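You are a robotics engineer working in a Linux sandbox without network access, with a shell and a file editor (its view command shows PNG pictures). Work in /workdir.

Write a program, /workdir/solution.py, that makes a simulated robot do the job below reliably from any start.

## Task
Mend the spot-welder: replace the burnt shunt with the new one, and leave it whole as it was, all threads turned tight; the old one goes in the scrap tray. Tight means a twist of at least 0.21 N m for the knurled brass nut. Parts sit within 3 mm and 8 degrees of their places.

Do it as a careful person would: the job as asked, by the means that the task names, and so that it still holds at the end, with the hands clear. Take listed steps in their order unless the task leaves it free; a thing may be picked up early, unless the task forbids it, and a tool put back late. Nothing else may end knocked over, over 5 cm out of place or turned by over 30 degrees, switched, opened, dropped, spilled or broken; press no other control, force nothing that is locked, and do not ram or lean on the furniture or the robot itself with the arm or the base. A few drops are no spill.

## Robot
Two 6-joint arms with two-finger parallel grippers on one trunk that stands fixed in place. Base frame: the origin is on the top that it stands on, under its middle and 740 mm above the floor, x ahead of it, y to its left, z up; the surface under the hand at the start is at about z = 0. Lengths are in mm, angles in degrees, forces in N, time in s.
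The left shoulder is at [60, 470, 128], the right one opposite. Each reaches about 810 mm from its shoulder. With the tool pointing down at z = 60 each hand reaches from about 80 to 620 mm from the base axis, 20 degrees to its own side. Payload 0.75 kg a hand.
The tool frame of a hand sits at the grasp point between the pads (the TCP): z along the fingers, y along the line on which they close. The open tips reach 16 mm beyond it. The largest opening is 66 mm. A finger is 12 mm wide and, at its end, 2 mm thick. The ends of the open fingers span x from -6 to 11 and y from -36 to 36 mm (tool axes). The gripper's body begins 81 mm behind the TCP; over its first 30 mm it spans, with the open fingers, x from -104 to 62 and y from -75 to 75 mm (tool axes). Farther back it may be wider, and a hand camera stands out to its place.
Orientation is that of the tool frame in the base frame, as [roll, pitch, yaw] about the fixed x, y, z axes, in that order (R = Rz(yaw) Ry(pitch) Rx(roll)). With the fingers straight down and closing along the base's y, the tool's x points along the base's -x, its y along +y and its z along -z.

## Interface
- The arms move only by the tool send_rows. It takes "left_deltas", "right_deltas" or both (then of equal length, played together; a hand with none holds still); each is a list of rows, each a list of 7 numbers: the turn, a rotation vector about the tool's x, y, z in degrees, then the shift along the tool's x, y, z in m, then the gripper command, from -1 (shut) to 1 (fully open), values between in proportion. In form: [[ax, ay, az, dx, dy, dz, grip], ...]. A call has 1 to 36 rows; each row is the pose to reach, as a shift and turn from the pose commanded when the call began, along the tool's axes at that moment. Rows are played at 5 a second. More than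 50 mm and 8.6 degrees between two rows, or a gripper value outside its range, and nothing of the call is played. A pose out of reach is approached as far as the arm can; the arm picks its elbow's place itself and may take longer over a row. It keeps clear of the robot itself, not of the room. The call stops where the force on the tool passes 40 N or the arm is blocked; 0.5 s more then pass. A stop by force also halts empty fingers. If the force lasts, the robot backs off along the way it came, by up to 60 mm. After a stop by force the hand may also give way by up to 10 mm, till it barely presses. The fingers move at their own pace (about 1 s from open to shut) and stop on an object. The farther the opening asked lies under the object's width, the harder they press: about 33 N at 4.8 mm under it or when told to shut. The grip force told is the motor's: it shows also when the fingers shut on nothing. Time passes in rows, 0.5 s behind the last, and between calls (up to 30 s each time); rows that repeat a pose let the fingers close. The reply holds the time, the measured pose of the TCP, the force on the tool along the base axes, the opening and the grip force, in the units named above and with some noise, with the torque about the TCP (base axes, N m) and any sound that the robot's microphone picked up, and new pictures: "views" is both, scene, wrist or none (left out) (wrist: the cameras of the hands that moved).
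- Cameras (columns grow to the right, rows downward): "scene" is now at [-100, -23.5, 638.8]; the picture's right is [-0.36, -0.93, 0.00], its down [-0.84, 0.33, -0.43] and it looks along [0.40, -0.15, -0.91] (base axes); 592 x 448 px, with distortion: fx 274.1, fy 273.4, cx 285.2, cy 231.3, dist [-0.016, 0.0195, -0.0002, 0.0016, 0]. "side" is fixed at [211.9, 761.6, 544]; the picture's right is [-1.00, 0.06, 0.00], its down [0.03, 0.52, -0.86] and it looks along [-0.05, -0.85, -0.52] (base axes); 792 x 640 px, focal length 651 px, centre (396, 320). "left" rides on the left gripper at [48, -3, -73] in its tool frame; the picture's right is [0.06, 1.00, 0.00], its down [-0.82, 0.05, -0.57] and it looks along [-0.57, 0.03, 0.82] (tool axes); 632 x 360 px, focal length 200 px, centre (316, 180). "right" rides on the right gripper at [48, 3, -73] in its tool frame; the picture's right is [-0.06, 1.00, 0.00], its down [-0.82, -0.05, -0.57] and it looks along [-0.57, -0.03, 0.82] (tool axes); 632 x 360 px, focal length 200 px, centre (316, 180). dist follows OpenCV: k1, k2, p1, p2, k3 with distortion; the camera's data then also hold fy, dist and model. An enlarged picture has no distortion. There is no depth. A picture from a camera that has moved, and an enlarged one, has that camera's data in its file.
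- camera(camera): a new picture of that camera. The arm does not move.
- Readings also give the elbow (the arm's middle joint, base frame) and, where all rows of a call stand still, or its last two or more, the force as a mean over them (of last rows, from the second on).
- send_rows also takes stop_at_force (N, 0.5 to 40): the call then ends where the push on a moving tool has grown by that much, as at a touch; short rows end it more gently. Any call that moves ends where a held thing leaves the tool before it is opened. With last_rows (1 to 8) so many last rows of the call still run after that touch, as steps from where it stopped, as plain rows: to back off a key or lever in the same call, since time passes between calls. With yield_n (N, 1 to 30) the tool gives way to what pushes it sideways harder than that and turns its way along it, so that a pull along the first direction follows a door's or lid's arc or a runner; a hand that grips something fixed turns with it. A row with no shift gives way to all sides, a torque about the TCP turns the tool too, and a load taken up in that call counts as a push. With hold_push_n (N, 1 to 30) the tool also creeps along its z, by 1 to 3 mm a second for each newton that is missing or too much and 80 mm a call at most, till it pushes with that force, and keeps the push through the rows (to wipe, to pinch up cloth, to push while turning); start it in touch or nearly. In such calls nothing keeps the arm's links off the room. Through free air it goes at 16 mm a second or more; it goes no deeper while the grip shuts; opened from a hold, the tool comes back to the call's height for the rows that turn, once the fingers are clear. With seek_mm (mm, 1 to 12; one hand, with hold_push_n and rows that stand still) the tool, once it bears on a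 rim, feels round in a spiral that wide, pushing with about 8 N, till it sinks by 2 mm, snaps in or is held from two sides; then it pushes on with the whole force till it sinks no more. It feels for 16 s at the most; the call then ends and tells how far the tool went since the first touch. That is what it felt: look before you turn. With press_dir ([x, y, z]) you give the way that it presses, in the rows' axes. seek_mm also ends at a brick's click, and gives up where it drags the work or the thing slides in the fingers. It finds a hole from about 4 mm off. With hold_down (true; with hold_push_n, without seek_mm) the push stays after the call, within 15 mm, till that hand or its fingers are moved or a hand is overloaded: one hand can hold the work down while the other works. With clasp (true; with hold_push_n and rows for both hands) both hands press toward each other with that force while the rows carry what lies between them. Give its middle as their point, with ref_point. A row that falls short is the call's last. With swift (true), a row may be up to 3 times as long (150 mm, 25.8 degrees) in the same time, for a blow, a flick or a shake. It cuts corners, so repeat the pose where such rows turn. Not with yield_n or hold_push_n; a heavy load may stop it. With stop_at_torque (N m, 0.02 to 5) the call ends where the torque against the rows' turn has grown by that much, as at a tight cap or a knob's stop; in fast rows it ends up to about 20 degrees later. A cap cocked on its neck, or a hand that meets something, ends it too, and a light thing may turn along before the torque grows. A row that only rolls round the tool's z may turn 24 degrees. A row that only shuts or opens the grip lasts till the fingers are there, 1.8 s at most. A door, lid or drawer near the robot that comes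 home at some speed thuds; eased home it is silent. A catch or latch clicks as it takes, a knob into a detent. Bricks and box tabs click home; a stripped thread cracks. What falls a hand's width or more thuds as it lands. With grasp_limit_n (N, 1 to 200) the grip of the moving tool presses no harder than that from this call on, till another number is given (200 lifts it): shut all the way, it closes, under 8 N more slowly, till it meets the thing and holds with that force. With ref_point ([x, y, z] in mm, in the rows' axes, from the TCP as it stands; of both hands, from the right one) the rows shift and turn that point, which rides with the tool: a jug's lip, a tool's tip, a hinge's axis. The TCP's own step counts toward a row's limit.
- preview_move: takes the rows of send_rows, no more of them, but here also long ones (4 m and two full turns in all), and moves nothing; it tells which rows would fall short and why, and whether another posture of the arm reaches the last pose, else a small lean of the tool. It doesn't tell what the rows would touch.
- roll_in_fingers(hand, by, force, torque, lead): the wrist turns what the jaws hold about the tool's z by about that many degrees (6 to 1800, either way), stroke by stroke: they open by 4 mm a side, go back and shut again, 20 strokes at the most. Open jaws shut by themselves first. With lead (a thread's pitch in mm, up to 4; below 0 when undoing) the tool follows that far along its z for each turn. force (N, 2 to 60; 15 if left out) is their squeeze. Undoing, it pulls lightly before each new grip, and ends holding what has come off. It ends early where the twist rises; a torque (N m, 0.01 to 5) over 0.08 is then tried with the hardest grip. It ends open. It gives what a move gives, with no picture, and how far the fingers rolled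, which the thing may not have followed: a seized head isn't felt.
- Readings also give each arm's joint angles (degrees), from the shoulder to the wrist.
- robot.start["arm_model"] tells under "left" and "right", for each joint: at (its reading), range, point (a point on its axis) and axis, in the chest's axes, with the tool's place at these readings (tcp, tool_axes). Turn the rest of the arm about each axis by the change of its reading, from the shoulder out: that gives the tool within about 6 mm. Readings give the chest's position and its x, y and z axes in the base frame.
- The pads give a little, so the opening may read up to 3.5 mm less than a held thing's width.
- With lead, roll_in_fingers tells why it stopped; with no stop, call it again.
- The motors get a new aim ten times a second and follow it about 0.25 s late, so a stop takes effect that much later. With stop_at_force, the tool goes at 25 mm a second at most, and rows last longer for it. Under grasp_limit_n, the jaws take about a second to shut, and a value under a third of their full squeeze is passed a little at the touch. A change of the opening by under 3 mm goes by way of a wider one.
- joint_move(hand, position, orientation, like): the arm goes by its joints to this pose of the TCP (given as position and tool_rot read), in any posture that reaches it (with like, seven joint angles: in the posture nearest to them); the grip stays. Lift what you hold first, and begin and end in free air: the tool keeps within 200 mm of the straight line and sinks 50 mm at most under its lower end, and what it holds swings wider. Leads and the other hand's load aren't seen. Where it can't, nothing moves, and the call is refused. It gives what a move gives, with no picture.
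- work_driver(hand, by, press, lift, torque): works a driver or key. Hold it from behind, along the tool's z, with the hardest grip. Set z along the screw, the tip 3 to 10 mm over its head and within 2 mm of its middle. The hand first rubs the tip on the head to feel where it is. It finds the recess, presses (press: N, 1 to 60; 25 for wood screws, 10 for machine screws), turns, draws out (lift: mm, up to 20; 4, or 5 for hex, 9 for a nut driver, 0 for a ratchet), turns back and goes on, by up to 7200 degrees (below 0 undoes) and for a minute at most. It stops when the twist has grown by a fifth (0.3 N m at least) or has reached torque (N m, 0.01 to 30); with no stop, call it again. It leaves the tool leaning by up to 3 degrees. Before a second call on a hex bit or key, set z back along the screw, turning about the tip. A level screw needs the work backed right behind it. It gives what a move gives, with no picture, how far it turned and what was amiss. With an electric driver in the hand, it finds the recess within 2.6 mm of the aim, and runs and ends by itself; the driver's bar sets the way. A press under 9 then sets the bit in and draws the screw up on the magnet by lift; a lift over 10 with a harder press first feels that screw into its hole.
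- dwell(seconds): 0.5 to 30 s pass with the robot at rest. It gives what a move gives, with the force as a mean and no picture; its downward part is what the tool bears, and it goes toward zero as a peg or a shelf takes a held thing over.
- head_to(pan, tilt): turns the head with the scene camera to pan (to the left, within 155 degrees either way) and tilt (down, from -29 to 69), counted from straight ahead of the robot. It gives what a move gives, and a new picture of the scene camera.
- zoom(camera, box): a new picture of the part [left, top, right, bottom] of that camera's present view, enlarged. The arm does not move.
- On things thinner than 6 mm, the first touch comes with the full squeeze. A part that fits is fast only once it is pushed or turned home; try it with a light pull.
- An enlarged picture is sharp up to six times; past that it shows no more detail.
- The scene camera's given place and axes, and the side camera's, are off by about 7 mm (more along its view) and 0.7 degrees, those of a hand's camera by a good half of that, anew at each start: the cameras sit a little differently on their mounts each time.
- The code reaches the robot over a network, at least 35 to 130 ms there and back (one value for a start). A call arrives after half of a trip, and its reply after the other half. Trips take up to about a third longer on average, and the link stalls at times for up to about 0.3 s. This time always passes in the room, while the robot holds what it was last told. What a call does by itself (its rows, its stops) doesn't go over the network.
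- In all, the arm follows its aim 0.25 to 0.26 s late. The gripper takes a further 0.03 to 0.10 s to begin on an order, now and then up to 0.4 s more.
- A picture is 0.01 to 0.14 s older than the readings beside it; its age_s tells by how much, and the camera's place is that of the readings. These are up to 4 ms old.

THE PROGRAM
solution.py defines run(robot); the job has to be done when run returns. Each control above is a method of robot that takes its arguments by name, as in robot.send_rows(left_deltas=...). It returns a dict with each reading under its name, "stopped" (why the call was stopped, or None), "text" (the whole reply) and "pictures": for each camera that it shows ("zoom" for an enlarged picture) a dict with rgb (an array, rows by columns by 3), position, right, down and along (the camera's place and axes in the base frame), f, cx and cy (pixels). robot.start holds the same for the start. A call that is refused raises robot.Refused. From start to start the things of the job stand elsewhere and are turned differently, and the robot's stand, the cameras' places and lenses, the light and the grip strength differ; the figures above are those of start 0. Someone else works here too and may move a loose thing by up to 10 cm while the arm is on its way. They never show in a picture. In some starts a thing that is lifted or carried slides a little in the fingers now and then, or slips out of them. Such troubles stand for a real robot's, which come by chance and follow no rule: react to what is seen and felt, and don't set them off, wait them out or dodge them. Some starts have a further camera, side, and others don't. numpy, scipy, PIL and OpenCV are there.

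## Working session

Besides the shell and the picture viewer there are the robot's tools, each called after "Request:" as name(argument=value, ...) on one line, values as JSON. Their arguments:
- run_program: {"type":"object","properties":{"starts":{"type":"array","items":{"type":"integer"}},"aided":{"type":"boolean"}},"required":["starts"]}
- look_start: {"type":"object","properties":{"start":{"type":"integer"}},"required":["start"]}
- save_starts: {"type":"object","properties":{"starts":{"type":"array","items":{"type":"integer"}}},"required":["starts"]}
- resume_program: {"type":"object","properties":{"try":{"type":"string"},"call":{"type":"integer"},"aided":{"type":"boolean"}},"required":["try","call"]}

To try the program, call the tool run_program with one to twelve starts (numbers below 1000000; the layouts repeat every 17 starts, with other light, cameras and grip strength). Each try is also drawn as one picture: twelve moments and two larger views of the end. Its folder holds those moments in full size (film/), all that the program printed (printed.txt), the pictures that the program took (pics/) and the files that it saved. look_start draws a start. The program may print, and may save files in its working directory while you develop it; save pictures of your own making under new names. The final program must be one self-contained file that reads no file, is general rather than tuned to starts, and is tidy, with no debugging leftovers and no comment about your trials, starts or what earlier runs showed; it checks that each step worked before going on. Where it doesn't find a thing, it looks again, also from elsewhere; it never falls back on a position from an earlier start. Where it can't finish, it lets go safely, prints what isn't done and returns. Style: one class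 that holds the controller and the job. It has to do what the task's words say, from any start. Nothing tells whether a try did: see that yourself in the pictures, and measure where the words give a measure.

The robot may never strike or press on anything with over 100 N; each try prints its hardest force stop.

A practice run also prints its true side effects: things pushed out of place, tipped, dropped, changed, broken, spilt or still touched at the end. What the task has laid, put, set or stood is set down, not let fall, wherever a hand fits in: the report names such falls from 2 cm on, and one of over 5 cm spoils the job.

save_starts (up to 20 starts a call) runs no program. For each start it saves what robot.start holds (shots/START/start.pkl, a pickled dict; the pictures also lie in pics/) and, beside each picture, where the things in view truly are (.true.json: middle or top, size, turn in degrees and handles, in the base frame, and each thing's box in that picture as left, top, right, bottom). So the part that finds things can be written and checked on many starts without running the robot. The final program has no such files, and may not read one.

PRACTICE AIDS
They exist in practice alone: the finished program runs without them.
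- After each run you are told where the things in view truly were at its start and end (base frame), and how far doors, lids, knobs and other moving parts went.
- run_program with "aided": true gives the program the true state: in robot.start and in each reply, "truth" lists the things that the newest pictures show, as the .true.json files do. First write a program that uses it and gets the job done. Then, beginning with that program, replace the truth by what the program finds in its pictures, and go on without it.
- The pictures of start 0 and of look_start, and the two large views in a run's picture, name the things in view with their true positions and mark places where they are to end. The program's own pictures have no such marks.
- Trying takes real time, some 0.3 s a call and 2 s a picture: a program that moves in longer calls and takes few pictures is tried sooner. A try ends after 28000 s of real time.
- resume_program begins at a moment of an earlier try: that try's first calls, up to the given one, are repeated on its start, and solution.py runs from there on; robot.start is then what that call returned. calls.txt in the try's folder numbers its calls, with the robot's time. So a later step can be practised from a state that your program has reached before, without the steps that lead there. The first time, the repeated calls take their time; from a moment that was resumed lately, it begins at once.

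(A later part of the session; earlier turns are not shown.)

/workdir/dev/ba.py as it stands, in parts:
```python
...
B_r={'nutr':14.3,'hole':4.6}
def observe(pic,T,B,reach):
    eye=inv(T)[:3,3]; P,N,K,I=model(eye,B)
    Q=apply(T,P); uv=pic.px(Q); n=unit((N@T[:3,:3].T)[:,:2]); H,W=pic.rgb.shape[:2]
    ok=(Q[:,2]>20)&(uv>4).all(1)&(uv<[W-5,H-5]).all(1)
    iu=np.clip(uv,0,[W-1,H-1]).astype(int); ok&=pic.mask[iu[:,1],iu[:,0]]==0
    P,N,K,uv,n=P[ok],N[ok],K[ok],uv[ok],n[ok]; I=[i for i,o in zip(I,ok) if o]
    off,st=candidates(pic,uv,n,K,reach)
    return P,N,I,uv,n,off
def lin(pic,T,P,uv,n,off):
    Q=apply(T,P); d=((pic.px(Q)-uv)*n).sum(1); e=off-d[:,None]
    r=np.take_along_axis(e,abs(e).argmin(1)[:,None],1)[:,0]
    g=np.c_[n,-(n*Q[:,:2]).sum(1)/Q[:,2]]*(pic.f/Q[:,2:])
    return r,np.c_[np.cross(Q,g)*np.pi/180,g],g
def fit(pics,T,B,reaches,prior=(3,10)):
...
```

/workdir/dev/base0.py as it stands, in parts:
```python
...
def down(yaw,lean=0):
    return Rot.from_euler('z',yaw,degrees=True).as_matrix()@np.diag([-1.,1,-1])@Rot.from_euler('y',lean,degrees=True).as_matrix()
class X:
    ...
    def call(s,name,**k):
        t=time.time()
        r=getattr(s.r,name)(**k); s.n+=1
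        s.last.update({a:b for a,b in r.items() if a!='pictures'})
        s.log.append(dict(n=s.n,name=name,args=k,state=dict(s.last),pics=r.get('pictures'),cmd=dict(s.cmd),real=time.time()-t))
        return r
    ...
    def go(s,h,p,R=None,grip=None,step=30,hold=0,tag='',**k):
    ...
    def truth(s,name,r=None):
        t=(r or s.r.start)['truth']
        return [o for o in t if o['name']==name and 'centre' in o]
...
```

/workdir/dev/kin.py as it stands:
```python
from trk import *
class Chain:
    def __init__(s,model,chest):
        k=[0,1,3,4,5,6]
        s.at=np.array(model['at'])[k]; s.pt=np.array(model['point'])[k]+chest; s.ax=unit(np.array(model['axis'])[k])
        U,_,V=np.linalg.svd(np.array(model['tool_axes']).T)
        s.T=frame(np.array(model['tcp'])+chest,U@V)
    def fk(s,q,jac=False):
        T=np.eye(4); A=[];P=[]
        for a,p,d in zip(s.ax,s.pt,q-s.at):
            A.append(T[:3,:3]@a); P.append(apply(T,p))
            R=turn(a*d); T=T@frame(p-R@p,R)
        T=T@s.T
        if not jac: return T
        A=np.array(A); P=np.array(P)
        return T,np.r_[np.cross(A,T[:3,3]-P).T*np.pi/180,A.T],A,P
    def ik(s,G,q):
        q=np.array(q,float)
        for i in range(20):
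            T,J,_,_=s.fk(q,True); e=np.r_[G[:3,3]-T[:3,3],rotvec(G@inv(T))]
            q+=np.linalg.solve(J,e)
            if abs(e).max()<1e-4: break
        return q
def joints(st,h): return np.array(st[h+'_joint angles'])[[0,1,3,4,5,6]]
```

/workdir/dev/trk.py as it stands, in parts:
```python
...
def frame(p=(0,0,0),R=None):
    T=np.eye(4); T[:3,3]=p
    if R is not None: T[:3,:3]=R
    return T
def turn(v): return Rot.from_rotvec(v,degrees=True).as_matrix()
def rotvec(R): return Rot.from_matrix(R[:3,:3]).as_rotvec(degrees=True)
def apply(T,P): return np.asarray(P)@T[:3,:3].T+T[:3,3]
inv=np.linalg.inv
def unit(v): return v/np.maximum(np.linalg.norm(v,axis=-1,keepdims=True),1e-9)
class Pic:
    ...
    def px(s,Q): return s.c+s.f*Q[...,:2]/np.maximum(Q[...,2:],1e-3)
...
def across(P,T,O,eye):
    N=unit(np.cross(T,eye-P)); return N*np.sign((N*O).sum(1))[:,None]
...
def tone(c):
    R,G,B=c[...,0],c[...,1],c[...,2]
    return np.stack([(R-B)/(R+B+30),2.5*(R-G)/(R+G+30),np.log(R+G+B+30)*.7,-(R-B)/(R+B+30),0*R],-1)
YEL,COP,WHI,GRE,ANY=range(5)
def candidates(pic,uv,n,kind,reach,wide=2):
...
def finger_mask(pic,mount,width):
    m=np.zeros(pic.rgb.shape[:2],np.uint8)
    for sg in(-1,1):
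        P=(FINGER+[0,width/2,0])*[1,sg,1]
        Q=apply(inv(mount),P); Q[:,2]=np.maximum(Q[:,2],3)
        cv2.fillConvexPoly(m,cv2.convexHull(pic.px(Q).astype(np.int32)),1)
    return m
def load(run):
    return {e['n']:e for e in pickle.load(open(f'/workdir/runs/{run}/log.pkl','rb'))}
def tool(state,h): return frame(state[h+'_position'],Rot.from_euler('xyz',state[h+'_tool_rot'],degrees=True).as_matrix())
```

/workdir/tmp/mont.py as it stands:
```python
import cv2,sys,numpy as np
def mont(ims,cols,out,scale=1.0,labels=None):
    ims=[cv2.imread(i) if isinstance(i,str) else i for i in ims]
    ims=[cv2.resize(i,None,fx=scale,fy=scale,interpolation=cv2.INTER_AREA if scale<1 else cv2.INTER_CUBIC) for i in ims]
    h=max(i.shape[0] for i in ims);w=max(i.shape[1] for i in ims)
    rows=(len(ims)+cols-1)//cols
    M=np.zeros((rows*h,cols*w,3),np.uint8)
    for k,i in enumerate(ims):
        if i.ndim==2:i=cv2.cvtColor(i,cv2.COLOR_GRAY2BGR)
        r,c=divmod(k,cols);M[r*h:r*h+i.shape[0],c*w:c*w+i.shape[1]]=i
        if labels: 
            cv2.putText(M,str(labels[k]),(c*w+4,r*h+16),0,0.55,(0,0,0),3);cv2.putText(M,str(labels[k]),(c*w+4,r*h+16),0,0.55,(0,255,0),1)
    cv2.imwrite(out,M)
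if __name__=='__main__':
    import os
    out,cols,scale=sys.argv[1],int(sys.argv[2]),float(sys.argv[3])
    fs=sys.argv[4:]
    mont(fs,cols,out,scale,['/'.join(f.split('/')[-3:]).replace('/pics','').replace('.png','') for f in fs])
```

Request:
run_program(starts=[5,10,12], aided=true)

```text
start 5: the program ran to its end; ended at 145 s after 93 calls; force stops 0; side effects: none; picture: runs/005_start5/film.png
truly, at the start (base frame, mm): new shunt middle [279.0, 409.0, 26.0], turned -159.0 degrees; pressure collar middle [213.0, 105.0, 74.0], turned -90.0 degrees; pressure collar middle [213.0, -25.0, 74.0], turned -90.0 degrees; knurled brass nut middle [213.0, 105.0, 88.0], turned -90.0 degrees; knurled brass nut middle [213.0, -25.0, 88.0], turned -90.0 degrees; burnt shunt middle [213.0, 40.0, 88.0], turned -90.0 degrees; scrap tray top [253.0, -315.0, 4.0], turned -90.0 degrees; leaflet middle [521.0, 115.0, 133.0], turned -101.0 degrees; scrap tray middle [253.0, -315.0, 15.0], turned -90.0 degrees; dust mask middle [538.0, 510.0, 32.0], turned -70.0 degrees; mug middle [538.0, -430.0, 48.0], turned 50.0 degrees
truly, at the end (base frame, mm): new shunt middle [279.0, 409.0, 26.0], turned -159.0 degrees; pressure collar middle [213.0, 105.0, 74.0], turned -90.0 degrees; pressure collar middle [213.0, -25.0, 74.0], turned -90.0 degrees; knurled brass nut middle [213.0, 105.0, 88.0], turned -90.0 degrees; knurled brass nut middle [213.0, -25.0, 88.0], turned -90.0 degrees; burnt shunt middle [213.0, 40.0, 88.0], turned -90.0 degrees; scrap tray top [253.0, -315.0, 4.0], turned -90.0 degrees; scrap tray middle [253.0, -315.0, 15.0], turned -90.0 degrees; leaflet middle [521.0, 115.0, 133.0], turned -101.0 degrees; mug middle [538.0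, -430.0, 48.0], turned 50.0 degrees; dust mask middle [538.0, 510.0, 32.0], turned -70.0 degrees

start 10: the program ran to its end; ended at 147 s after 93 calls; force stops 0; side effects: none; picture: runs/005_start10/film.png
truly, at the start (base frame, mm): new shunt middle [379.0, 303.0, 26.0], turned 26.0 degrees; pressure collar middle [263.0, 55.0, 74.0], turned -90.0 degrees; pressure collar middle [263.0, -75.0, 74.0], turned -90.0 degrees; knurled brass nut middle [263.0, 55.0, 88.0], turned -90.0 degrees; knurled brass nut middle [263.0, -75.0, 88.0], turned -90.0 degrees; burnt shunt middle [263.0, -10.0, 88.0], turned -90.0 degrees; scrap tray top [303.0, -365.0, 4.0], turned -90.0 degrees; leaflet middle [552.0, -14.0, 133.0], turned -85.0 degrees; scrap tray middle [303.0, -365.0, 15.0], turned -90.0 degrees
truly, at the end (base frame, mm): new shunt middle [379.0, 303.0, 26.0], turned 26.0 degrees; pressure collar middle [263.0, 55.0, 74.0], turned -90.0 degrees; pressure collar middle [263.0, -75.0, 74.0], turned -90.0 degrees; knurled brass nut middle [263.0, 55.0, 88.0], turned -90.0 degrees; knurled brass nut middle [263.0, -75.0, 88.0], turned -90.0 degrees; burnt shunt middle [263.0, -10.0, 88.0], turned -90.0 degrees; scrap tray top [303.0, -365.0, 4.0], turned -90.0 degrees; scrap tray middle [303.0, -365.0, 15.0], turned -90.0 degrees; mug middle [588.0, -480.0, 48.0], turned 50.0 degrees; dust mask middle [588.0, 460.0, 32.0], turned -70.0 degrees; leaflet middle [552.0, -14.0, 133.0], turned -85.0 degrees

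start 12: the program ran to its end; ended at 148 s after 93 calls; force stops 0; side effects: none; picture: runs/005_start12/film.png
truly, at the start (base frame, mm): new shunt middle [231.0, 393.0, 26.0], turned -157.0 degrees; pressure collar middle [263.0, 55.0, 74.0], turned -90.0 degrees; pressure collar middle [263.0, -75.0, 74.0], turned -90.0 degrees; knurled brass nut middle [263.0, 55.0, 88.0], turned -90.0 degrees; knurled brass nut middle [263.0, -75.0, 88.0], turned -90.0 degrees; burnt shunt middle [263.0, -10.0, 88.0], turned -90.0 degrees; scrap tray top [303.0, -365.0, 4.0], turned -90.0 degrees; leaflet middle [591.0, 46.0, 133.0], turned -79.0 degrees; scrap tray middle [303.0, -365.0, 15.0], turned -90.0 degrees
truly, at the end (base frame, mm): new shunt middle [231.0, 393.0, 26.0], turned -157.0 degrees; pressure collar middle [263.0, 55.0, 74.0], turned -90.0 degrees; pressure collar middle [263.0, -75.0, 74.0], turned -90.0 degrees; knurled brass nut middle [263.0, 55.0, 88.0], turned -90.0 degrees; knurled brass nut middle [263.0, -75.0, 88.0], turned -90.0 degrees; burnt shunt middle [263.0, -10.0, 88.0], turned -90.0 degrees; scrap tray top [303.0, -365.0, 4.0], turned -90.0 degrees; scrap tray middle [303.0, -365.0, 15.0], turned -90.0 degrees; dust mask middle [588.0, 460.0, 32.0], turned -70.0 degrees; mug middle [588.0, -480.0, 48.0], turned 50.0 degrees
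```

```bash
cd /workdir; python3 tmp/mont.py tmp/m.png 3 1 runs/005_start5/f*.png runs/005_start10/f0*.png 2>&1 | tail -1; python3 tmp/mont.py tmp/m.png 3 1 runs/005_start5/f0*.png $(ls runs/005_start10/f0*.png | head -3)
```

```text
(no output)
```

View /workdir/tmp/m.png

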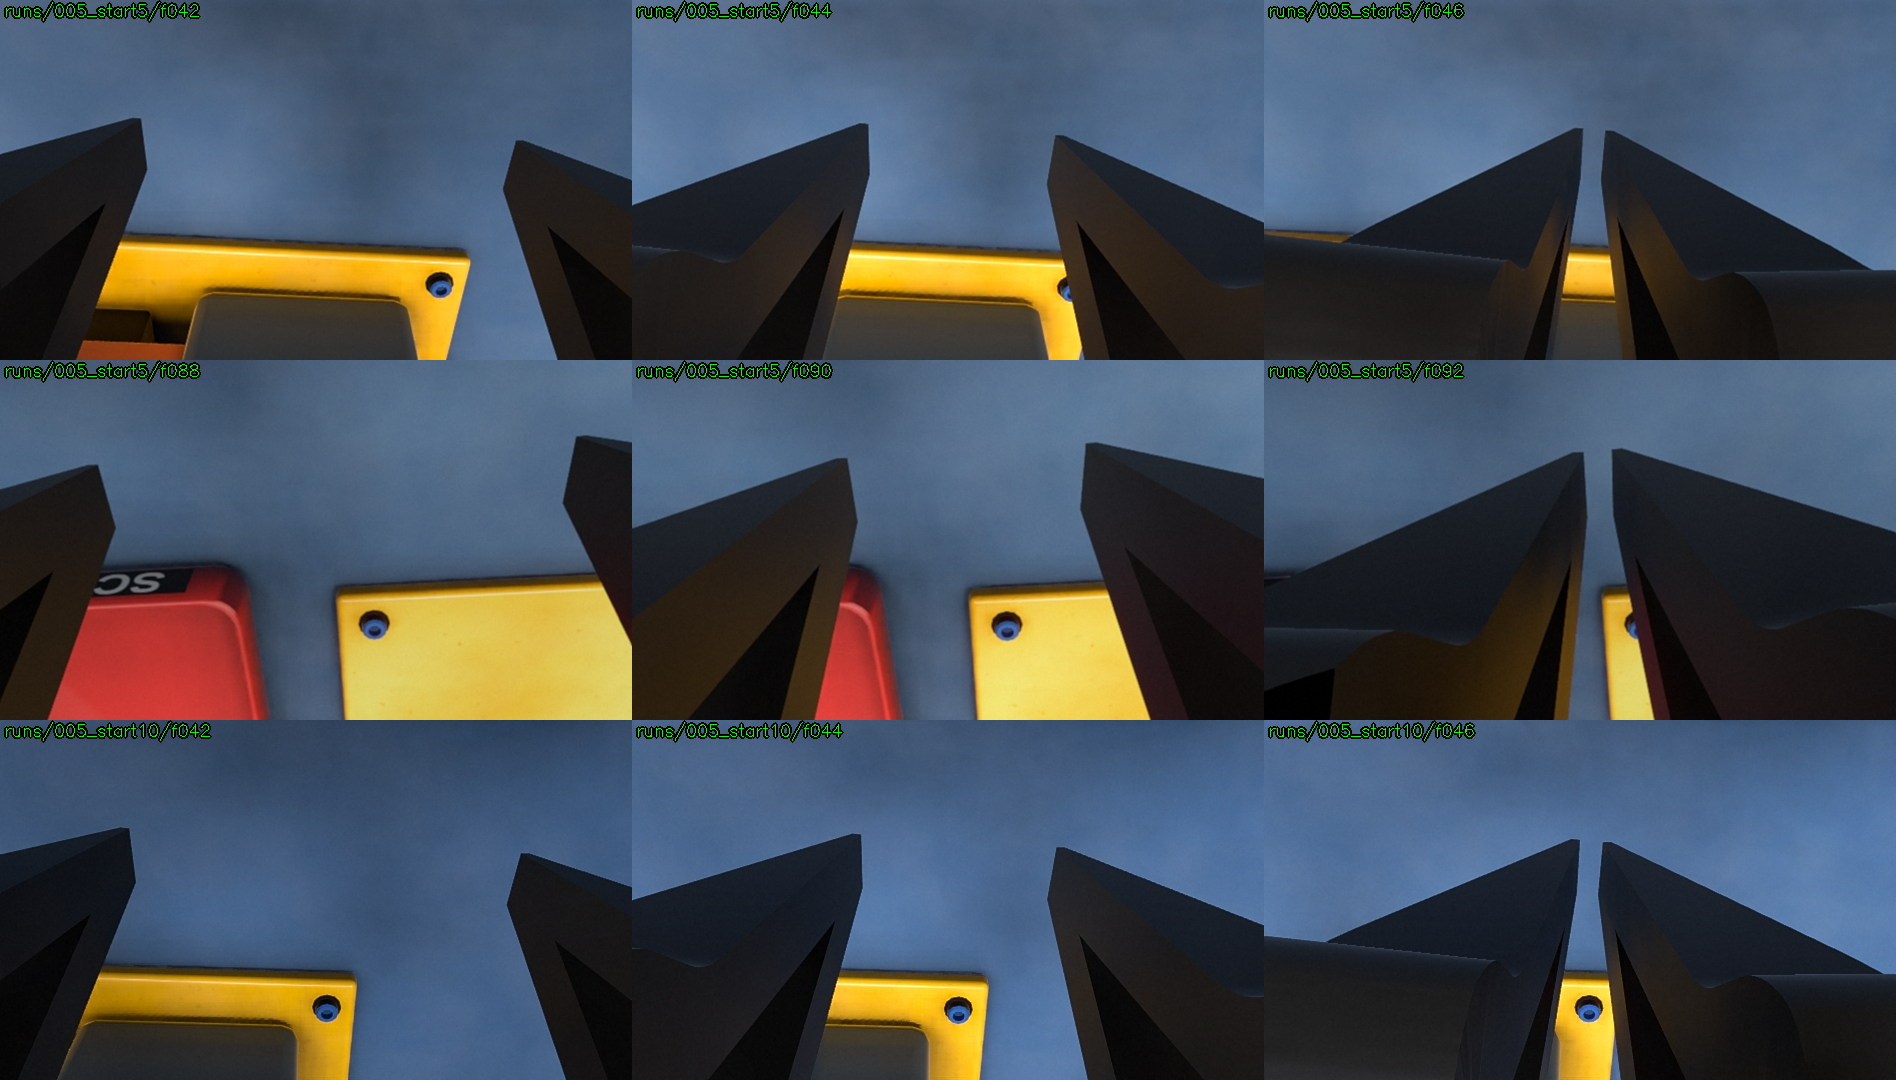

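```bash
cd /workdir; python3 - <<'E'
import re
s=open('dev/trk.py').read()
s=s.replace("2.5*(R-G)/(R+G+30)","2.5*(R-G-.5*np.maximum(G-B,0))/(R+G+30)")
open('dev/trk.py','w').write(s)
E
cat > dev/cal1.py <<'E'
from ba import *
from kin import *
B={'plate':[[-50,-255,0],[150,235,8],1.2,YEL],'label':[[-5,126,88.2],[35,196,88.2],0,WHI],'box':[[-30,112,8],[130,210,88],9,GRE],
'lb':[[-18,43,36],[18,112,62],1.5,COP],'rb':[[-18,-88,36],[84,-43,62],1.5,COP],'cap1':[[42,96,26],[92,110,76],1.5,GRE],'cap2':[[42,-11,8],[92,4,76],1.5,GRE],'bar':[[105,-188,34],[130,112,65],2,COP]}
B_r.update(nutr=14.5,hole=4.9)
out={}
for run,c in (('005_start5',[213,40,0]),('005_start10',[263,-10,0]),('005_start12',[263,-10,0]),('003_start7',[263,-10,0])):
    L=load(run)
    for h in('left','right'):
        rows=[];corr=np.eye(4); ch=Chain(L[1]['state']['arm_model'][h],np.array([0,0,128.])); qp=None
        for n,e in L.items():
            st=e['state']; q=ch.ik(tool(st,h),joints(st,h))
            if e['pics'] and h in e['pics'] and st[h+'_position'][0]>c[0]-100:
                p=Pic(e['pics'][h]); mt=inv(tool(st,h))@p.told; p.mask=finger_mask(p,mt,st[h+'_gripper_width'])
                g=p.told.copy(); g[:3,:3]=corr[:3,:3]@g[:3,:3]; g[:3,3]+=corr[:3,3]
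                T,r=fit([p],inv(g)@frame(c),B,(24,16,10,6,4,3,3)); ok=np.mean(abs(r)<1)
                C=frame(c)@inv(T)
                if ok>.6:
                    corr=frame(C[:3,3]-p.told[:3,3],(C@inv(p.told))[:3,:3])
                    P,N,I,uv,nn,off=observe(p,T,B,3); r,J,_=lin(p,T,P,uv,nn,off); k=abs(r)<1
                    rows.append(dict(n=n,q=q,dq=q-qp,C=C,mount=mt,H=J[k].T@J[k],rms=r[k].std(),lag=ch.ik(frame(*e['cmd'][h]),q)-q))
                else: print('bad',run,n,ok)
            qp=q
        out[run,h]=(ch,rows); print(run,h,len(rows),np.mean([r['rms'] for r in rows]),rows[0]['mount'][:3,3],rows[0]['mount'][:3,2])
pickle.dump(out,open('tmp/cal.pkl','wb'))
E
python3 dev/cal1.py
cat > dev/cal2.py <<'E'
from kin import *
from scipy.optimize import least_squares
D=pickle.load(open('tmp/cal.pkl','rb'))
def grav(ch,q):
    T,J,A,P=ch.fk(q,True)
    ms=[(1,(P[1]+P[2])/2+ (P[2]-P[1])*.2,0.79),(2,(P[2]+P[3])/2,0.32),(3,(P[3]+P[4])/2,0.41),(4,P[4]+(T[:3,3]-P[4])*.42,0.85)]
    return np.array([sum(A[j]@np.cross(c-P[j],[0,0,-9.81*m])/1000 for k,c,m in ms if k>=j) for j in range(6)])
for key,(ch,rows) in D.items():
    if '003' in key[0]: continue
    for r in rows: r['g']=grav(ch,r['q']); r['L']=np.linalg.cholesky(inv(inv(r['H']/3)+np.diag([.03**2]*3+[.1**2]*3))).T
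    print(key)
    for name,use in (('off',(1,0,0,0)),('grav',(1,1,0,0)),('grav+bl',(1,1,1,0)),('all',(1,1,1,1))):
        sig=np.r_[[3]*6,[.4]*3,[4]*3,np.array([1e-4,1,1,5,5,1e-4])*(use[1]+1e-4),np.ones(6)*(use[2]+1e-4),np.array([.5]*3+[3]*3)*(use[3]+1e-4)]
        def pred(x,r): return frame(x[27:30],turn(x[24:27]))@ch.fk(r['q']+x[:6]+x[12:18]*r['g']-x[18:24]*np.clip(r['dq'],-1,1))@r['mount']@frame(x[9:12],turn(x[6:9]))
        def res(y,raw=False):
            x=y*sig; o=[]
            for r in rows:
                C=pred(x,r); E=inv(C)@r['C']; e=np.r_[rotvec(E),E[:3,3]]
                m=inv(r['mount']); o.append(np.r_[(r['C']@m)[:3,3]-(C@m)[:3,3],rotvec(r['C']@inv(C))] if raw else r['L']@e)
            return np.array(o) if raw else np.r_[np.concatenate(o[:26]),y]
        s=least_squares(res,np.zeros(30),max_nfev=5); x=s.x*sig; R=res(s.x,True)
        print('  ',name,round(s.cost),'rms',R[:26].std(0),'off',x[:6],'mount',x[6:12],*(['g',x[13:17]] if use[1] else []),*(['bl',x[18:24]] if use[2] else []),*(['base',x[24:]] if use[3] else []))
        if name=='grav': Rg=R
    print(Rg[26:].T)
E
time python3 dev/cal2.py
```

```text
005_start5 left 36 0.324546193471867 [ 46.05  -1.58 -70.74] [-0.57  0.03  0.82]
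bad 005_start5 59 0.5161290322580645
005_start5 right 35 0.3502337268997251 [ 48.25   3.13 -73.93] [-0.58 -0.03  0.82]
005_start10 left 36 0.3090854127017058 [ 46.73  -2.36 -73.73] [-0.57  0.03  0.82]
bad 005_start10 62 0.5961538461538461
005_start10 right 35 0.32633124655588797 [ 47.62   3.24 -73.98] [-0.57 -0.03  0.82]
bad 005_start12 27 0.6
005_start12 left 35 0.31374201912620747 [ 46.73  -2.94 -73.74] [-0.58  0.03  0.82]
005_start12 right 36 0.3222341802403007 [ 46.97   2.98 -74.26] [-0.57 -0.04  0.82]
003_start7 left 11 0.31049404260710883 [ 46.62  -2.54 -73.84] [-0.57  0.03  0.82]
003_start7 right 11 0.32729059296789215 [ 48.13   3.84 -73.98] [-0.57 -0.03  0.82]
('005_start5', 'left')
   off 248 rms [1.02 0.69 1.21 0.34 0.39 0.11] off [-0.1  -0.4   0.3   1.03 -0.76 -0.04] mount [  0.41  -0.06  -0.04  -2.5    1.87 -13.34]
   grav 234 rms [1.05 0.65 1.16 0.33 0.36 0.1 ] off [-0.11 -0.37 -0.88  1.05 -0.52 -0.04] mount [  0.39  -0.12  -0.08  -2.3    1.35 -12.75] g [-0.01  0.27  0.68 -0.17]
   grav+bl 226 rms [1.04 0.64 1.17 0.33 0.37 0.11] off [-0.12 -0.32 -0.94  1.06 -0.48 -0.04] mount [  0.39  -0.13  -0.09  -2.29   1.23 -12.58] g [-0.02  0.27  0.64 -0.12] bl [-0.   -0.01  0.02  0.02  0.01  0.03]
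   all 148 rms [0.93 0.61 0.92 0.29 0.33 0.1 ] off [ 0.12 -1.07 -1.1   0.68 -0.78 -0.25] mount [  0.16  -0.13  -0.1   -2.13  -1.26 -10.43] g [-0.02  0.29  0.5   0.48] bl [ 0.01 -0.01  0.01  0.03 -0.    0.01] base [ 0.75  1.14  0.44 -1.73  1.96 -0.17]
[[ 0.25 -0.08  0.16 -0.3   0.11  0.2   0.32 -0.02  0.15  0.49]
 [-0.15  0.39  0.62  0.78  0.38  0.46  0.37  0.39  0.18 -0.13]
 [-0.29 -1.   -0.93 -0.45 -0.61 -0.92 -0.7  -0.81 -0.65 -0.4 ]
 [ 0.11 -0.2  -0.25 -0.39 -0.26 -0.14 -0.14 -0.16 -0.17  0.15]
 [-0.03 -0.04 -0.07 -0.04  0.   -0.    0.03 -0.01 -0.03  0.01]
 [-0.08 -0.09 -0.1  -0.11 -0.11 -0.1  -0.11 -0.09 -0.09 -0.06]]
('005_start5', 'right')
   off 212 rms [0.51 0.81 0.84 0.25 0.24 0.06] off [-0.77 -0.11  0.15  1.11  0.82  0.37] mount [ 0.44 -0.09  0.06 -2.66  3.07 13.25]
   grav 194 rms [0.52 0.77 0.83 0.24 0.23 0.07] off [-0.8  -0.16 -0.96  1.14  1.07  0.33] mount [ 0.41 -0.07  0.08 -2.7   2.1  14.44] g [-0.    0.24  0.78  0.24]
   grav+bl 184 rms [0.5  0.73 0.83 0.23 0.23 0.07] off [-0.82 -0.23 -0.69  1.15  1.07  0.32] mount [ 0.4  -0.06  0.08 -2.72  2.04 14.46] g [0.01 0.16 0.88 0.51] bl [-0.02  0.04  0.03 -0.02 -0.02 -0.01]
   all 102 rms [0.4  0.62 0.73 0.21 0.19 0.06] off [-0.43 -0.92 -0.3   1.06  0.66  0.77] mount [ 0.16 -0.07  0.02 -2.67  0.1  15.38] g [-0.01  0.11  0.55  0.84] bl [-0.01  0.03  0.02 -0.01 -0.01 -0.01] base [-0.82  0.75  0.09  0.97 -4.15 -1.71]
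[[-0.32 -0.22 -0.42 -0.39 -0.14 -0.45 -0.3  -0.44 -0.35]
 [ 0.13  0.04 -0.04  0.07  0.04  0.3  -0.2  -0.05  0.04]
 [-0.23 -0.56  0.   -0.07 -0.27 -0.1  -0.16 -0.3  -0.12]
 [ 0.06 -0.01  0.13  0.13  0.05  0.07  0.09  0.06  0.03]
 [-0.1  -0.09 -0.14 -0.07 -0.11 -0.14 -0.18 -0.13 -0.15]
 [ 0.1   0.06  0.09  0.08  0.08  0.07  0.08  0.07  0.1 ]]
('005_start10', 'left')
   off 186 rms [0.45 0.61 0.92 0.29 0.24 0.08] off [-0.66 -0.19  0.45  2.09 -0.38 -2.04] mount [ 0.84 -0.08  0.08 -1.44  3.03 -5.78]
   grav 169 rms [0.48 0.55 0.89 0.28 0.23 0.08] off [-0.64 -0.54 -0.03  2.07 -0.3  -2.02] mount [ 0.88 -0.04  0.07 -1.65  2.67 -4.94] g [ 0.04  0.12  0.66 -0.03]
   grav+bl 161 rms [0.48 0.53 0.9  0.27 0.23 0.08] off [-0.65 -0.46  0.32  2.08 -0.24 -2.03] mount [ 0.88 -0.05  0.06 -1.65  2.49 -4.61] g [0.02 0.02 0.63 0.11] bl [-0.01 -0.02  0.01  0.01  0.01  0.02]
   all 126 rms [0.43 0.5  0.8  0.23 0.2  0.08] off [-0.39 -0.38 -0.59  1.91 -0.57 -2.21] mount [ 0.81 -0.06  0.01 -1.5   0.79 -2.51] g [-0.03  0.17  0.46  0.55] bl [ 0.01 -0.01  0.01  0.03  0.01  0.01] base [ 0.65  0.65  0.38 -1.22  3.32  0.85]
[[-0.38 -0.23  0.18 -0.11 -0.06 -0.09 -0.33  0.07 -0.23 -0.22]
 [-0.29  0.34  0.49  0.    0.44  0.19  0.06  0.32  0.3   0.4 ]
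 [-0.16 -0.39 -0.42 -0.22  0.09 -0.44 -0.25 -0.48 -0.24 -0.18]
 [ 0.17 -0.08 -0.11 -0.26 -0.23 -0.18 -0.15 -0.13 -0.2  -0.12]
 [-0.23 -0.27 -0.27 -0.22 -0.17 -0.21 -0.22 -0.17 -0.21 -0.2 ]
 [ 0.01 -0.   -0.04 -0.   -0.01 -0.02 -0.01  0.01 -0.02  0.01]]
('005_start10', 'right')
   off 315 rms [0.47 1.06 1.42 0.37 0.35 0.12] off [ 1.32  0.54  0.07 -2.58 -1.31  0.91] mount [-0.48 -0.5  -0.36  0.8   0.27  4.59]
   grav 292 rms [0.47 1.03 1.38 0.36 0.35 0.11] off [ 1.35  0.19  0.93 -2.62 -1.34  0.96] mount [-0.41 -0.55 -0.41  1.12  0.12  5.17] g [ 0.04 -0.21  0.42  0.24]
   grav+bl 268 rms [0.5  1.03 1.37 0.36 0.35 0.13] off [ 1.35  0.17  0.92 -2.62 -1.22  0.98] mount [-0.43 -0.53 -0.39  0.91 -0.27  5.51] g [ 0.05 -0.24  0.25  0.48] bl [-0.04  0.   -0.01  0.01 -0.02 -0.02]
   all 159 rms [0.51 0.85 1.39 0.3  0.31 0.12] off [ 1.12  0.34 -0.14 -2.62 -1.26  0.31] mount [-0.22 -0.43 -0.3   0.51 -0.61  7.72] g [ 0.01 -0.08  0.12  0.82] bl [-0.02  0.03  0.01  0.    0.   -0.01] base [-0.63 -0.01 -0.51 -2.31 -0.5  -2.32]
[[ 0.55  0.33  0.57  0.36  0.59  0.55  0.34  0.49  0.28]
 [-0.3  -0.25  0.28 -0.13 -0.28 -0.13  0.04 -0.11  0.07]
 [-0.42 -0.41 -0.   -0.59 -0.53 -0.31 -0.15 -0.51 -0.47]
 [ 0.02  0.03  0.13  0.05  0.02  0.06  0.05  0.   -0.02]
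 [-0.31 -0.32 -0.18 -0.27 -0.28 -0.3  -0.34 -0.26 -0.27]
 [-0.13 -0.11 -0.09 -0.1  -0.1  -0.1  -0.09 -0.12 -0.1 ]]
('005_start12', 'left')
   off 221 rms [0.72 0.65 0.67 0.24 0.26 0.08] off [-0.86  0.3  -0.06  1.08  1.6  -2.15] mount [ 0.37 -0.09  0.2  -0.19  1.87  1.27]
   grav 220 rms [0.71 0.66 0.67 0.24 0.26 0.08] off [-0.87  0.21 -0.34  1.08  1.55 -2.17] mount [ 0.38 -0.06  0.23 -0.34  1.86  1.33] g [ 0.01  0.09 -0.09 -0.03]
   grav+bl 190 rms [0.67 0.65 0.69 0.22 0.26 0.08] off [-0.92  0.19 -0.05  1.13  1.71 -2.25] mount [ 0.34 -0.05  0.18 -0.37  1.26  2.04] g [ 0.   -0.02 -0.12  0.32] bl [-0.05 -0.    0.01 -0.01  0.01 -0.01]
   all 119 rms [0.51 0.45 0.67 0.2  0.21 0.08] off [-0.61 -0.63 -0.26  1.28  1.03 -2.  ] mount [ 0.27  0.05  0.12 -0.79 -0.81  4.39] g [-0.    0.17  0.5   0.76] bl [-0.01  0.    0.    0.02  0.    0.  ] base [ 0.77  0.43 -0.16  1.34  4.4   0.05]
[[-0.44 -0.19 -0.08 -0.23 -0.14 -0.14 -0.23 -0.2  -0.19]
 [ 0.1   0.15  0.18  0.06  0.48  0.05  0.22  0.02  0.09]
 [ 0.04 -0.11 -0.42 -0.44 -0.36 -0.12 -0.28 -0.28 -0.1 ]
 [-0.14 -0.18 -0.26 -0.16 -0.21 -0.07 -0.23 -0.19 -0.14]
 [-0.23 -0.15 -0.01 -0.03 -0.09 -0.12 -0.11 -0.04 -0.06]
 [-0.07 -0.07 -0.1  -0.1  -0.09 -0.07 -0.09 -0.08 -0.1 ]]
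('005_start12', 'right')
   off 259 rms [0.64 0.9  1.6  0.38 0.42 0.11] off [-0.29 -0.32  0.76  1.17 -0.77 -0.14] mount [-0.11  0.04 -0.03 -2.25 -1.18  3.71]
   grav 232 rms [0.61 0.88 1.57 0.37 0.41 0.1 ] off [-0.29 -0.61  1.07  1.16 -0.57 -0.14] mount [-0.08  0.01 -0.   -2.09 -1.94  4.82] g [ 0.03 -0.11  1.01  0.26]
   grav+bl 214 rms [0.61 0.93 1.59 0.37 0.42 0.12] off [-0.31 -0.65  1.35  1.17 -0.47 -0.14] mount [-0.11  0.04  0.01 -2.24 -2.39  5.18] g [ 0.04 -0.22  1.34  0.69] bl [-0.04  0.   -0.01 -0.04 -0.03 -0.01]
   all 168 rms [0.61 0.95 1.47 0.37 0.38 0.11] off [ 0.03 -0.64  0.56  1.03 -0.54 -0.1 ] mount [-0.24 -0.01 -0.01 -2.01 -3.47  5.65] g [-0.02 -0.14  0.41  0.61] bl [-0.02 -0.03 -0.02 -0.01 -0.01 -0.01] base [-0.62  0.75 -0.25 -0.62 -4.25 -2.21]
[[ 0.17  0.31  0.37 -0.06  0.06  0.16 -0.05  0.01  0.38 -0.1 ]
 [-0.25 -0.17 -0.06 -0.19 -0.04 -0.02 -0.07 -0.14 -0.32 -0.18]
 [-0.63 -0.68 -0.85 -0.08 -0.09 -0.47 -0.15 -0.39 -0.58 -0.49]
 [ 0.17  0.15  0.14  0.3   0.28  0.2   0.27  0.17  0.13  0.14]
 [-0.17 -0.19 -0.13 -0.13 -0.13 -0.2  -0.22 -0.21 -0.12 -0.2 ]
 [ 0.06  0.06  0.08  0.08  0.07  0.06  0.07  0.06  0.06  0.04]]
real	0m20.926s
user	0m21.048s
sys	0m0.044s
```

```bash
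cd /workdir; cat > dev/fin.py <<'E'
from kin import *
from scipy.optimize import least_squares
import sys; sys.path.insert(0,'/workdir/tmp')
from mont import mont
# g: xa xb y0 t dx1 dy1 dx2 dy2
g0=np.array([8.5,-3.5,0,1.3,.36,.45,.36,.1])
def samples(g,w):
    xa,xb,y0,t,dx1,dy1,dx2,dy2=g; P=[];T=[];O=[]
    for sg in(-1,1):
        m=np.array([1,sg,1])
        for a,b,o,n in (([xa-1,y0,16],[xb+1,y0,16],[0,-1,.0],12),([xa+dx1,y0+t+dy1,15],[xa+dx1*26,y0+t+dy1*26,-10],[.3,1,.5],20),([xb-dx2*2,y0+dy2*2,14],[xb-dx2*40,y0+dy2*40,-24],[0,-1,0],20)):
            a=(np.array(a)+[0,w/2,0])*m;b=(np.array(b)+[0,w/2,0])*m
            P.append(np.linspace(a,b,n));T.append(np.tile(unit(b-a),(n,1)));O.append(np.tile(np.array(o)*m,(n,1)))
    return np.vstack(P),np.vstack(T),np.vstack(O)
S=[]
for run in('005_start5','005_start10','005_start12'):
    L=load(run)
    for h,ns in(('left',(42,44,46)),('right',(88,90,92))):
        pics=[Pic(L[n]['pics']['zoom']) for n in ns]; ws=[L[n]['state'][h+'_gripper_width'] for n in ns]
        ms=[inv(tool(e['state'],h))@Pic(e['pics'][h]).told for e in L.values() if e['pics'] and h in e['pics']]
        mt=frame(np.mean([m[:3,3] for m in ms],0),Rot.from_matrix([m[:3,:3] for m in ms]).mean().as_matrix())
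        p=pics[0]; P,T,O=samples(g0,ws[0]); Q=apply(inv(mt),P); n=unit((across(P,T,O,mt[:3,3])@mt[:3,:3])[:,:2])
        G=np.stack(np.meshgrid(np.arange(-8,8.1,.7),np.arange(-8,8.1,.7),np.arange(-20,20.1,2)),-1).reshape(-1,3)
        uv=p.px(Q[None]+G[:,None]); im=np.log(cv2.GaussianBlur(p.img.sum(2),(0,0),2)+30)
        f=lambda u:cv2.remap(im,u[...,0].astype('f4'),u[...,1].astype('f4'),1,borderMode=cv2.BORDER_REPLICATE)
        sc=np.clip(f(uv+4*n)-f(uv-4*n),0,.8).mean(1); k=sc.argmax(); print(run,h,ws,G[k],sc[k],mt[:3,3])
        S.append(dict(pics=pics,ws=ws,mt=mt,x=np.r_[0,0,0,G[k]],key=(run,h)))
g=g0.copy()
M=lambda s,x:s['mt']@inv(frame(x[3:],turn(x[:3])))
for reach in(14,10,6,3,2):
    obs=[]
    for s in S:
        m=M(s,s['x'])
        for p,w in zip(s['pics'],s['ws']):
            P,T,O=samples(g,w); uv=p.px(apply(inv(m),P)); n=unit((across(P,T,O,m[:3,3])@m[:3,:3])[:,:2])
            off,st=candidates(p,uv,-n,np.full(len(P),WHI),reach); o=np.take_along_axis(off,st.argmax(1)[:,None],1)[:,0]
            ok=(abs(o)<50)&(uv>4).all(1)&(uv<[627,355]).all(1); obs.append((uv-n*o[:,None],n,ok))
    def res(y):
        r=[];k=0
        for i,s in enumerate(S):
            x=y[8+6*i:14+6*i]; m=M(s,x)
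            for p,w in zip(s['pics'],s['ws']):
                t,n,ok=obs[k];k+=1
                r.append(((p.px(apply(inv(m),samples(y[:8],w)[0]))-t)*n).sum(1)[ok]*2)
            r.append(x/[.4,.4,.4,3,3,8])
        return np.concatenate(r)
    o=least_squares(res,np.r_[g,np.concatenate([s['x'] for s in S])],loss='soft_l1',max_nfev=15)
    g=o.x[:8]
    for i,s in enumerate(S): s['x']=o.x[8+6*i:14+6*i]
    print(reach,np.round(g,3).tolist(),np.median(abs(o.fun))/2)
for s in S: print(s['key'],-s['x'],M(s,s['x'])[:3,3])
pickle.dump({s['key']:M(s,s['x']) for s in S},open('tmp/mounts.pkl','wb'))
E
time python3 dev/fin.py
```

```text
005_start5 left [66.1, 33.0, 3.9] [ 2.5 -1.  12. ] 0.4075367 [ 45.87  -2.11 -70.97]
005_start5 right [66.1, 33.0, 3.9] [  2.5   1.1 -18. ] 0.40877005 [ 48.11   2.55 -73.96]
005_start10 left [65.9, 33.1, 4.0] [ 1.1 -1.7  4. ] 0.42328474 [ 47.09  -2.88 -73.65]
005_start10 right [65.9, 33.1, 4.0] [ 1.8  1.1 -8. ] 0.4072388 [ 48.02   3.28 -73.85]
005_start12 left [66.0, 33.0, 4.0] [ 0.4  3.9 -8. ] 0.38436952 [ 47.05  -3.35 -73.68]
005_start12 right [66.0, 33.0, 4.0] [ 3.2  3.9 -6. ] 0.41409573 [ 47.73   3.59 -74.  ]
14 [7.392, -2.941, -0.12, 1.57, 0.185, 0.66, 0.374, 0.108] 0.5074922030007052
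10 [7.887, -2.044, -0.084, 1.922, 0.222, 0.331, 0.36, 0.101] 0.21114988228822335
6 [8.266, -1.7, -0.081, 1.822, 0.209, 0.417, 0.355, 0.1] 0.22211213200798896
3 [8.361, -1.633, -0.082, 1.736, 0.2, 0.449, 0.356, 0.101] 0.22010935897639575
2 [8.368, -1.63, -0.082, 1.727, 0.199, 0.452, 0.357, 0.101] 0.21809093107040173
('005_start5', 'left') [ -0.17  -0.18  -0.24  -2.33  -0.29 -12.59] [ 53.23  -4.84 -81.09]
('005_start5', 'right') [-0.09 -0.11 -0.03 -2.41  1.2  13.78] [ 39.35  -0.41 -63.4 ]
('005_start10', 'left') [ 0.58  0.31 -0.3  -1.81  1.06 -4.7 ] [ 48.75  -4.81 -78.12]
('005_start10', 'right') [-0.55 -0.6  -0.04  0.22  0.04  6.69] [ 44.08   3.2  -68.44]
('005_start12', 'left') [ 0.02 -0.08  0.4   0.26 -0.34  1.52] [ 46.47  -3.06 -72.24]
('005_start12', 'right') [-0.37 -0.02  0.04 -2.72 -3.34  5.21] [ 47.58   0.85 -67.82]
real	0m9.352s
user	0m13.464s
sys	0m0.307s
```

```bash
cd /workdir; cat > tmp/a.py <<'E'
import sys; sys.path.insert(0,'dev')
from kin import *
for run,sets in (('003_start7',(('left',range(14,52)),('right',range(70,108)))),*[(r,(('left',range(29,39)),('right',range(75,85)))) for r in('005_start5','005_start10','005_start12')]):
  L=load(run)
  for h,ns in sets:
    st=L[1]['state']; c=Chain(st['arm_model'][h],np.array([0,0,128.])); X=[];Y=[]
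    for n in ns:
        e=L[n]; s=e['state']; q=joints(s,h); qm=c.ik(tool(s,h),q); qc=c.ik(frame(*e['cmd'][h]),q)
        T,J,A,P=c.fk(qm,True); tau=J[:3].T@np.array(s[h+'_ft_force'])*180/np.pi/1000+J[3:].T@np.array(s[h+'_torque'])
        X.append(qc-qm);Y.append(tau)
    X=np.array(X);Y=np.array(Y)
    k=np.array([np.polyfit(X[:,j],Y[:,j],1) for j in range(6)])
    print(run,h,'half band',np.ptp(X,axis=0)/2,'k',k[:,0],'res',(Y-X*k[:,0]-k[:,1]).std(0),'taumax',Y.max(0)[:3],Y.min(0)[:3])
E
python3 tmp/a.py
```

```text
003_start7 left half band [0.38 0.73 0.86 0.05 0.29 0.37] k [-0.72  0.36 -3.56 -0.4   4.64 -0.24] res [0.26 0.52 0.48 0.15 0.77 0.02] taumax [0.72 1.2  2.26] [-0.7  -0.96 -2.63]
003_start7 right half band [0.33 0.66 0.63 0.05 0.26 0.44] k [-0.41 -0.01 -3.08  0.49  0.42 -0.23] res [0.22 0.52 0.69 0.12 0.72 0.02] taumax [0.56 1.43 1.97] [-0.48 -0.55 -2.48]
005_start5 left half band [0.38 0.76 0.66 0.05 0.2  0.4 ] k [-0.56  0.09 -3.62  1.14  5.96 -0.26] res [0.21 0.63 0.69 0.17 0.75 0.03] taumax [0.43 1.39 2.75] [-0.53 -0.8  -2.29]
005_start5 right half band [0.31 0.78 0.57 0.06 0.14 0.31] k [-0.26  0.3  -4.15 -0.5  11.25 -0.29] res [0.19 0.82 0.75 0.1  0.76 0.02] taumax [0.28 1.36 2.53] [-0.39 -1.15 -2.59]
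005_start10 left half band [0.4  0.75 0.61 0.11 0.21 0.35] k [-0.27 -0.15 -3.92 -0.76  6.64 -0.17] res [0.2  0.68 0.85 0.1  0.95 0.03] taumax [0.39 1.67 2.22] [-0.4  -0.95 -2.37]
005_start10 right half band [0.37 0.82 0.46 0.1  0.16 0.36] k [-1.02  0.05 -5.24  1.41  5.92 -0.29] res [0.19 0.6  0.56 0.19 1.02 0.01] taumax [0.6  1.05 2.17] [-0.43 -1.04 -2.35]
005_start12 left half band [0.37 0.85 0.72 0.12 0.25 0.43] k [-1.43  0.29 -3.51 -0.32  3.7  -0.21] res [0.27 0.73 0.97 0.22 1.22 0.03] taumax [0.69 1.51 2.71] [-0.83 -0.76 -2.44]
005_start12 right half band [0.36 0.91 0.75 0.06 0.28 0.37] k [-0.06  0.01 -3.28  1.19  4.63 -0.3 ] res [0.23 0.72 0.9  0.11 0.8  0.02] taumax [0.38 1.27 2.2 ] [-0.35 -1.22 -2.48]
```

```bash
cd /workdir; (cat dev/base0.py; sed -n '4,12p' dev/trk.py; sed -n '2,100p' dev/kin.py) > solution.py; cat >> solution.py <<'E'
BAND=np.array([.33,.6,.52,.12,.14,.33])
def run(robot):
    x=X(robot); x.show=lambda *a,**k:None
    c=np.array(x.truth('burnt shunt')[0]['centre']); c[2]=0
    rng=np.random.default_rng(1)
    x.go('right',[250,-300,240],down(0))
    h='left'; ch=Chain(robot.start['arm_model'][h],np.array([0,0,128.]))
    Q=lambda:ch.ik(tool(x.last,h),joints(x.last,h))
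    def send(qs):
        C=frame(*x.cmd[h]); rows=[]
        for q in qs:
            G=ch.fk(q); D=inv(C)@G; rows.append([float(v) for v in [*rotvec(D),*D[:3,3]/1000,1]])
        x.cmd[h]=(G[:3,3],G[:3,:3]); x.call('send_rows',left_deltas=rows)
    def err(G):
        T=tool(x.last,h); return np.r_[T[:3,3]-G[:3,3],rotvec(T@inv(G))]
    x.go(h,c+[0,65,170],down(0))
    qc=ch.ik(frame(*x.cmd[h]),Q()); bias=np.zeros(6)
    for i in range(6):
        G=frame(c+[0,65,160]+rng.uniform(-12,12,3),down(0)); qt=ch.ik(G,Q())
        for k in range(2):
            qc=qt+bias
            amps=[1.5,-1.35,1.2,-1.05,.9,-.75,.6,-.4]
            send([qc]+[qc+a*BAND*[1,1,-1,1,1,1] for a in amps for _ in range(1+i%2)]+[qc]); print('dither',1+i%2,err(G),Q()-qt)
            bias+=(qt-Q())*.7
    print('bias',bias)
    for i in range(6):
        G=frame(c+[0,65,160]+rng.uniform(-12,12,3),down(0)); qt=ch.ik(G,Q())
        qc=qt+bias; send([qc]); print('plain',err(G))
        for k in range(5):
            q=Q(); e=qt-q; s=qc-bias-q
            lead=np.maximum(s*np.sign(e),BAND*.75)*np.sign(e)
            qc=np.where(abs(e)>[.03,.04,.06,.15,.1,.2],qt+bias+lead,qc)
            send([qc]); print('   ',err(G),'e',e,'moved',Q()-q,'lag',qc-bias-Q())
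E
```

```text
(no output)
```

Request:
run_program(starts=[10], aided=true)

```text
start 10: the program crashed; ended at 3 s after 2 calls; force stops 0; side effects: none; picture: runs/006_start10/film.png
truly, at the start (base frame, mm): new shunt middle [379.0, 303.0, 26.0], turned 26.0 degrees; pressure collar middle [263.0, 55.0, 74.0], turned -90.0 degrees; pressure collar middle [263.0, -75.0, 74.0], turned -90.0 degrees; knurled brass nut middle [263.0, 55.0, 88.0], turned -90.0 degrees; knurled brass nut middle [263.0, -75.0, 88.0], turned -90.0 degrees; burnt shunt middle [263.0, -10.0, 88.0], turned -90.0 degrees; scrap tray top [303.0, -365.0, 4.0], turned -90.0 degrees; leaflet middle [552.0, -14.0, 133.0], turned -85.0 degrees; scrap tray middle [303.0, -365.0, 15.0], turned -90.0 degrees
truly, at the end (base frame, mm): new shunt middle [379.0, 303.0, 26.0], turned 26.0 degrees; pressure collar middle [263.0, 55.0, 74.0], turned -90.0 degrees; pressure collar middle [263.0, -75.0, 74.0], turned -90.0 degrees; knurled brass nut middle [263.0, 55.0, 88.0], turned -90.0 degrees; knurled brass nut middle [263.0, -75.0, 88.0], turned -90.0 degrees; burnt shunt middle [263.0, -10.0, 88.0], turned -90.0 degrees; scrap tray top [303.0, -365.0, 4.0], turned -90.0 degrees; scrap tray middle [303.0, -365.0, 15.0], turned -90.0 degrees; leaflet middle [552.0, -14.0, 133.0], turned -85.0 degrees; mug middle [588.0, -480.0, 48.0], turned 50.0 degrees
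Traceback (most recent call last):
  File "solution.py", line 93, in run
    qc=ch.ik(frame(*x.cmd[h]),Q()); bias=np.zeros(6)
                              ~^^
  File "solution.py", line 84, in <lambda>
    Q=lambda:ch.ik(tool(x.last,h),joints(x.last,h))
                   ^^^^
NameError: name 'tool' is not defined. Did you mean: 'bool'?
```

```bash
cd /workdir; head -37 runs/006_start10/printed.txt | tr -s ' '
```

```text
Traceback (most recent call last):
 File "solution.py", line 93, in run
 qc=ch.ik(frame(*x.cmd[h]),Q()); bias=np.zeros(6)
 ~^^
 File "solution.py", line 84, in <lambda>
 Q=lambda:ch.ik(tool(x.last,h),joints(x.last,h))
 ^^^^
NameError: name 'tool' is not defined. Did you mean: 'bool'?
```

```bash
cd /workdir; tail -1 dev/trk.py >> solution.py; sed -i "s/^BAND=/import builtins\nLOG=open('out.txt','w')\ndef print(*a): builtins.print(*a,file=LOG,flush=True)\nBAND=/" solution.py
```

```text
(no output)
```

Request:
run_program(starts=[10], aided=true)

```text
start 10: the program ran to its end; ended at 73 s after 50 calls; force stops 0; side effects: none; picture: runs/007_start10/film.png
truly, at the start (base frame, mm): new shunt middle [379.0, 303.0, 26.0], turned 26.0 degrees; pressure collar middle [263.0, 55.0, 74.0], turned -90.0 degrees; pressure collar middle [263.0, -75.0, 74.0], turned -90.0 degrees; knurled brass nut middle [263.0, 55.0, 88.0], turned -90.0 degrees; knurled brass nut middle [263.0, -75.0, 88.0], turned -90.0 degrees; burnt shunt middle [263.0, -10.0, 88.0], turned -90.0 degrees; scrap tray top [303.0, -365.0, 4.0], turned -90.0 degrees; leaflet middle [552.0, -14.0, 133.0], turned -85.0 degrees; scrap tray middle [303.0, -365.0, 15.0], turned -90.0 degrees
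truly, at the end (base frame, mm): new shunt middle [379.0, 303.0, 26.0], turned 26.0 degrees; pressure collar middle [263.0, 55.0, 74.0], turned -90.0 degrees; pressure collar middle [263.0, -75.0, 74.0], turned -90.0 degrees; knurled brass nut middle [263.0, 55.0, 88.0], turned -90.0 degrees; knurled brass nut middle [263.0, -75.0, 88.0], turned -90.0 degrees; burnt shunt middle [263.0, -10.0, 88.0], turned -90.0 degrees; scrap tray top [303.0, -365.0, 4.0], turned -90.0 degrees; scrap tray middle [303.0, -365.0, 15.0], turned -90.0 degrees; leaflet middle [552.0, -14.0, 133.0], turned -85.0 degrees; mug middle [588.0, -480.0, 48.0], turned 50.0 degrees
```

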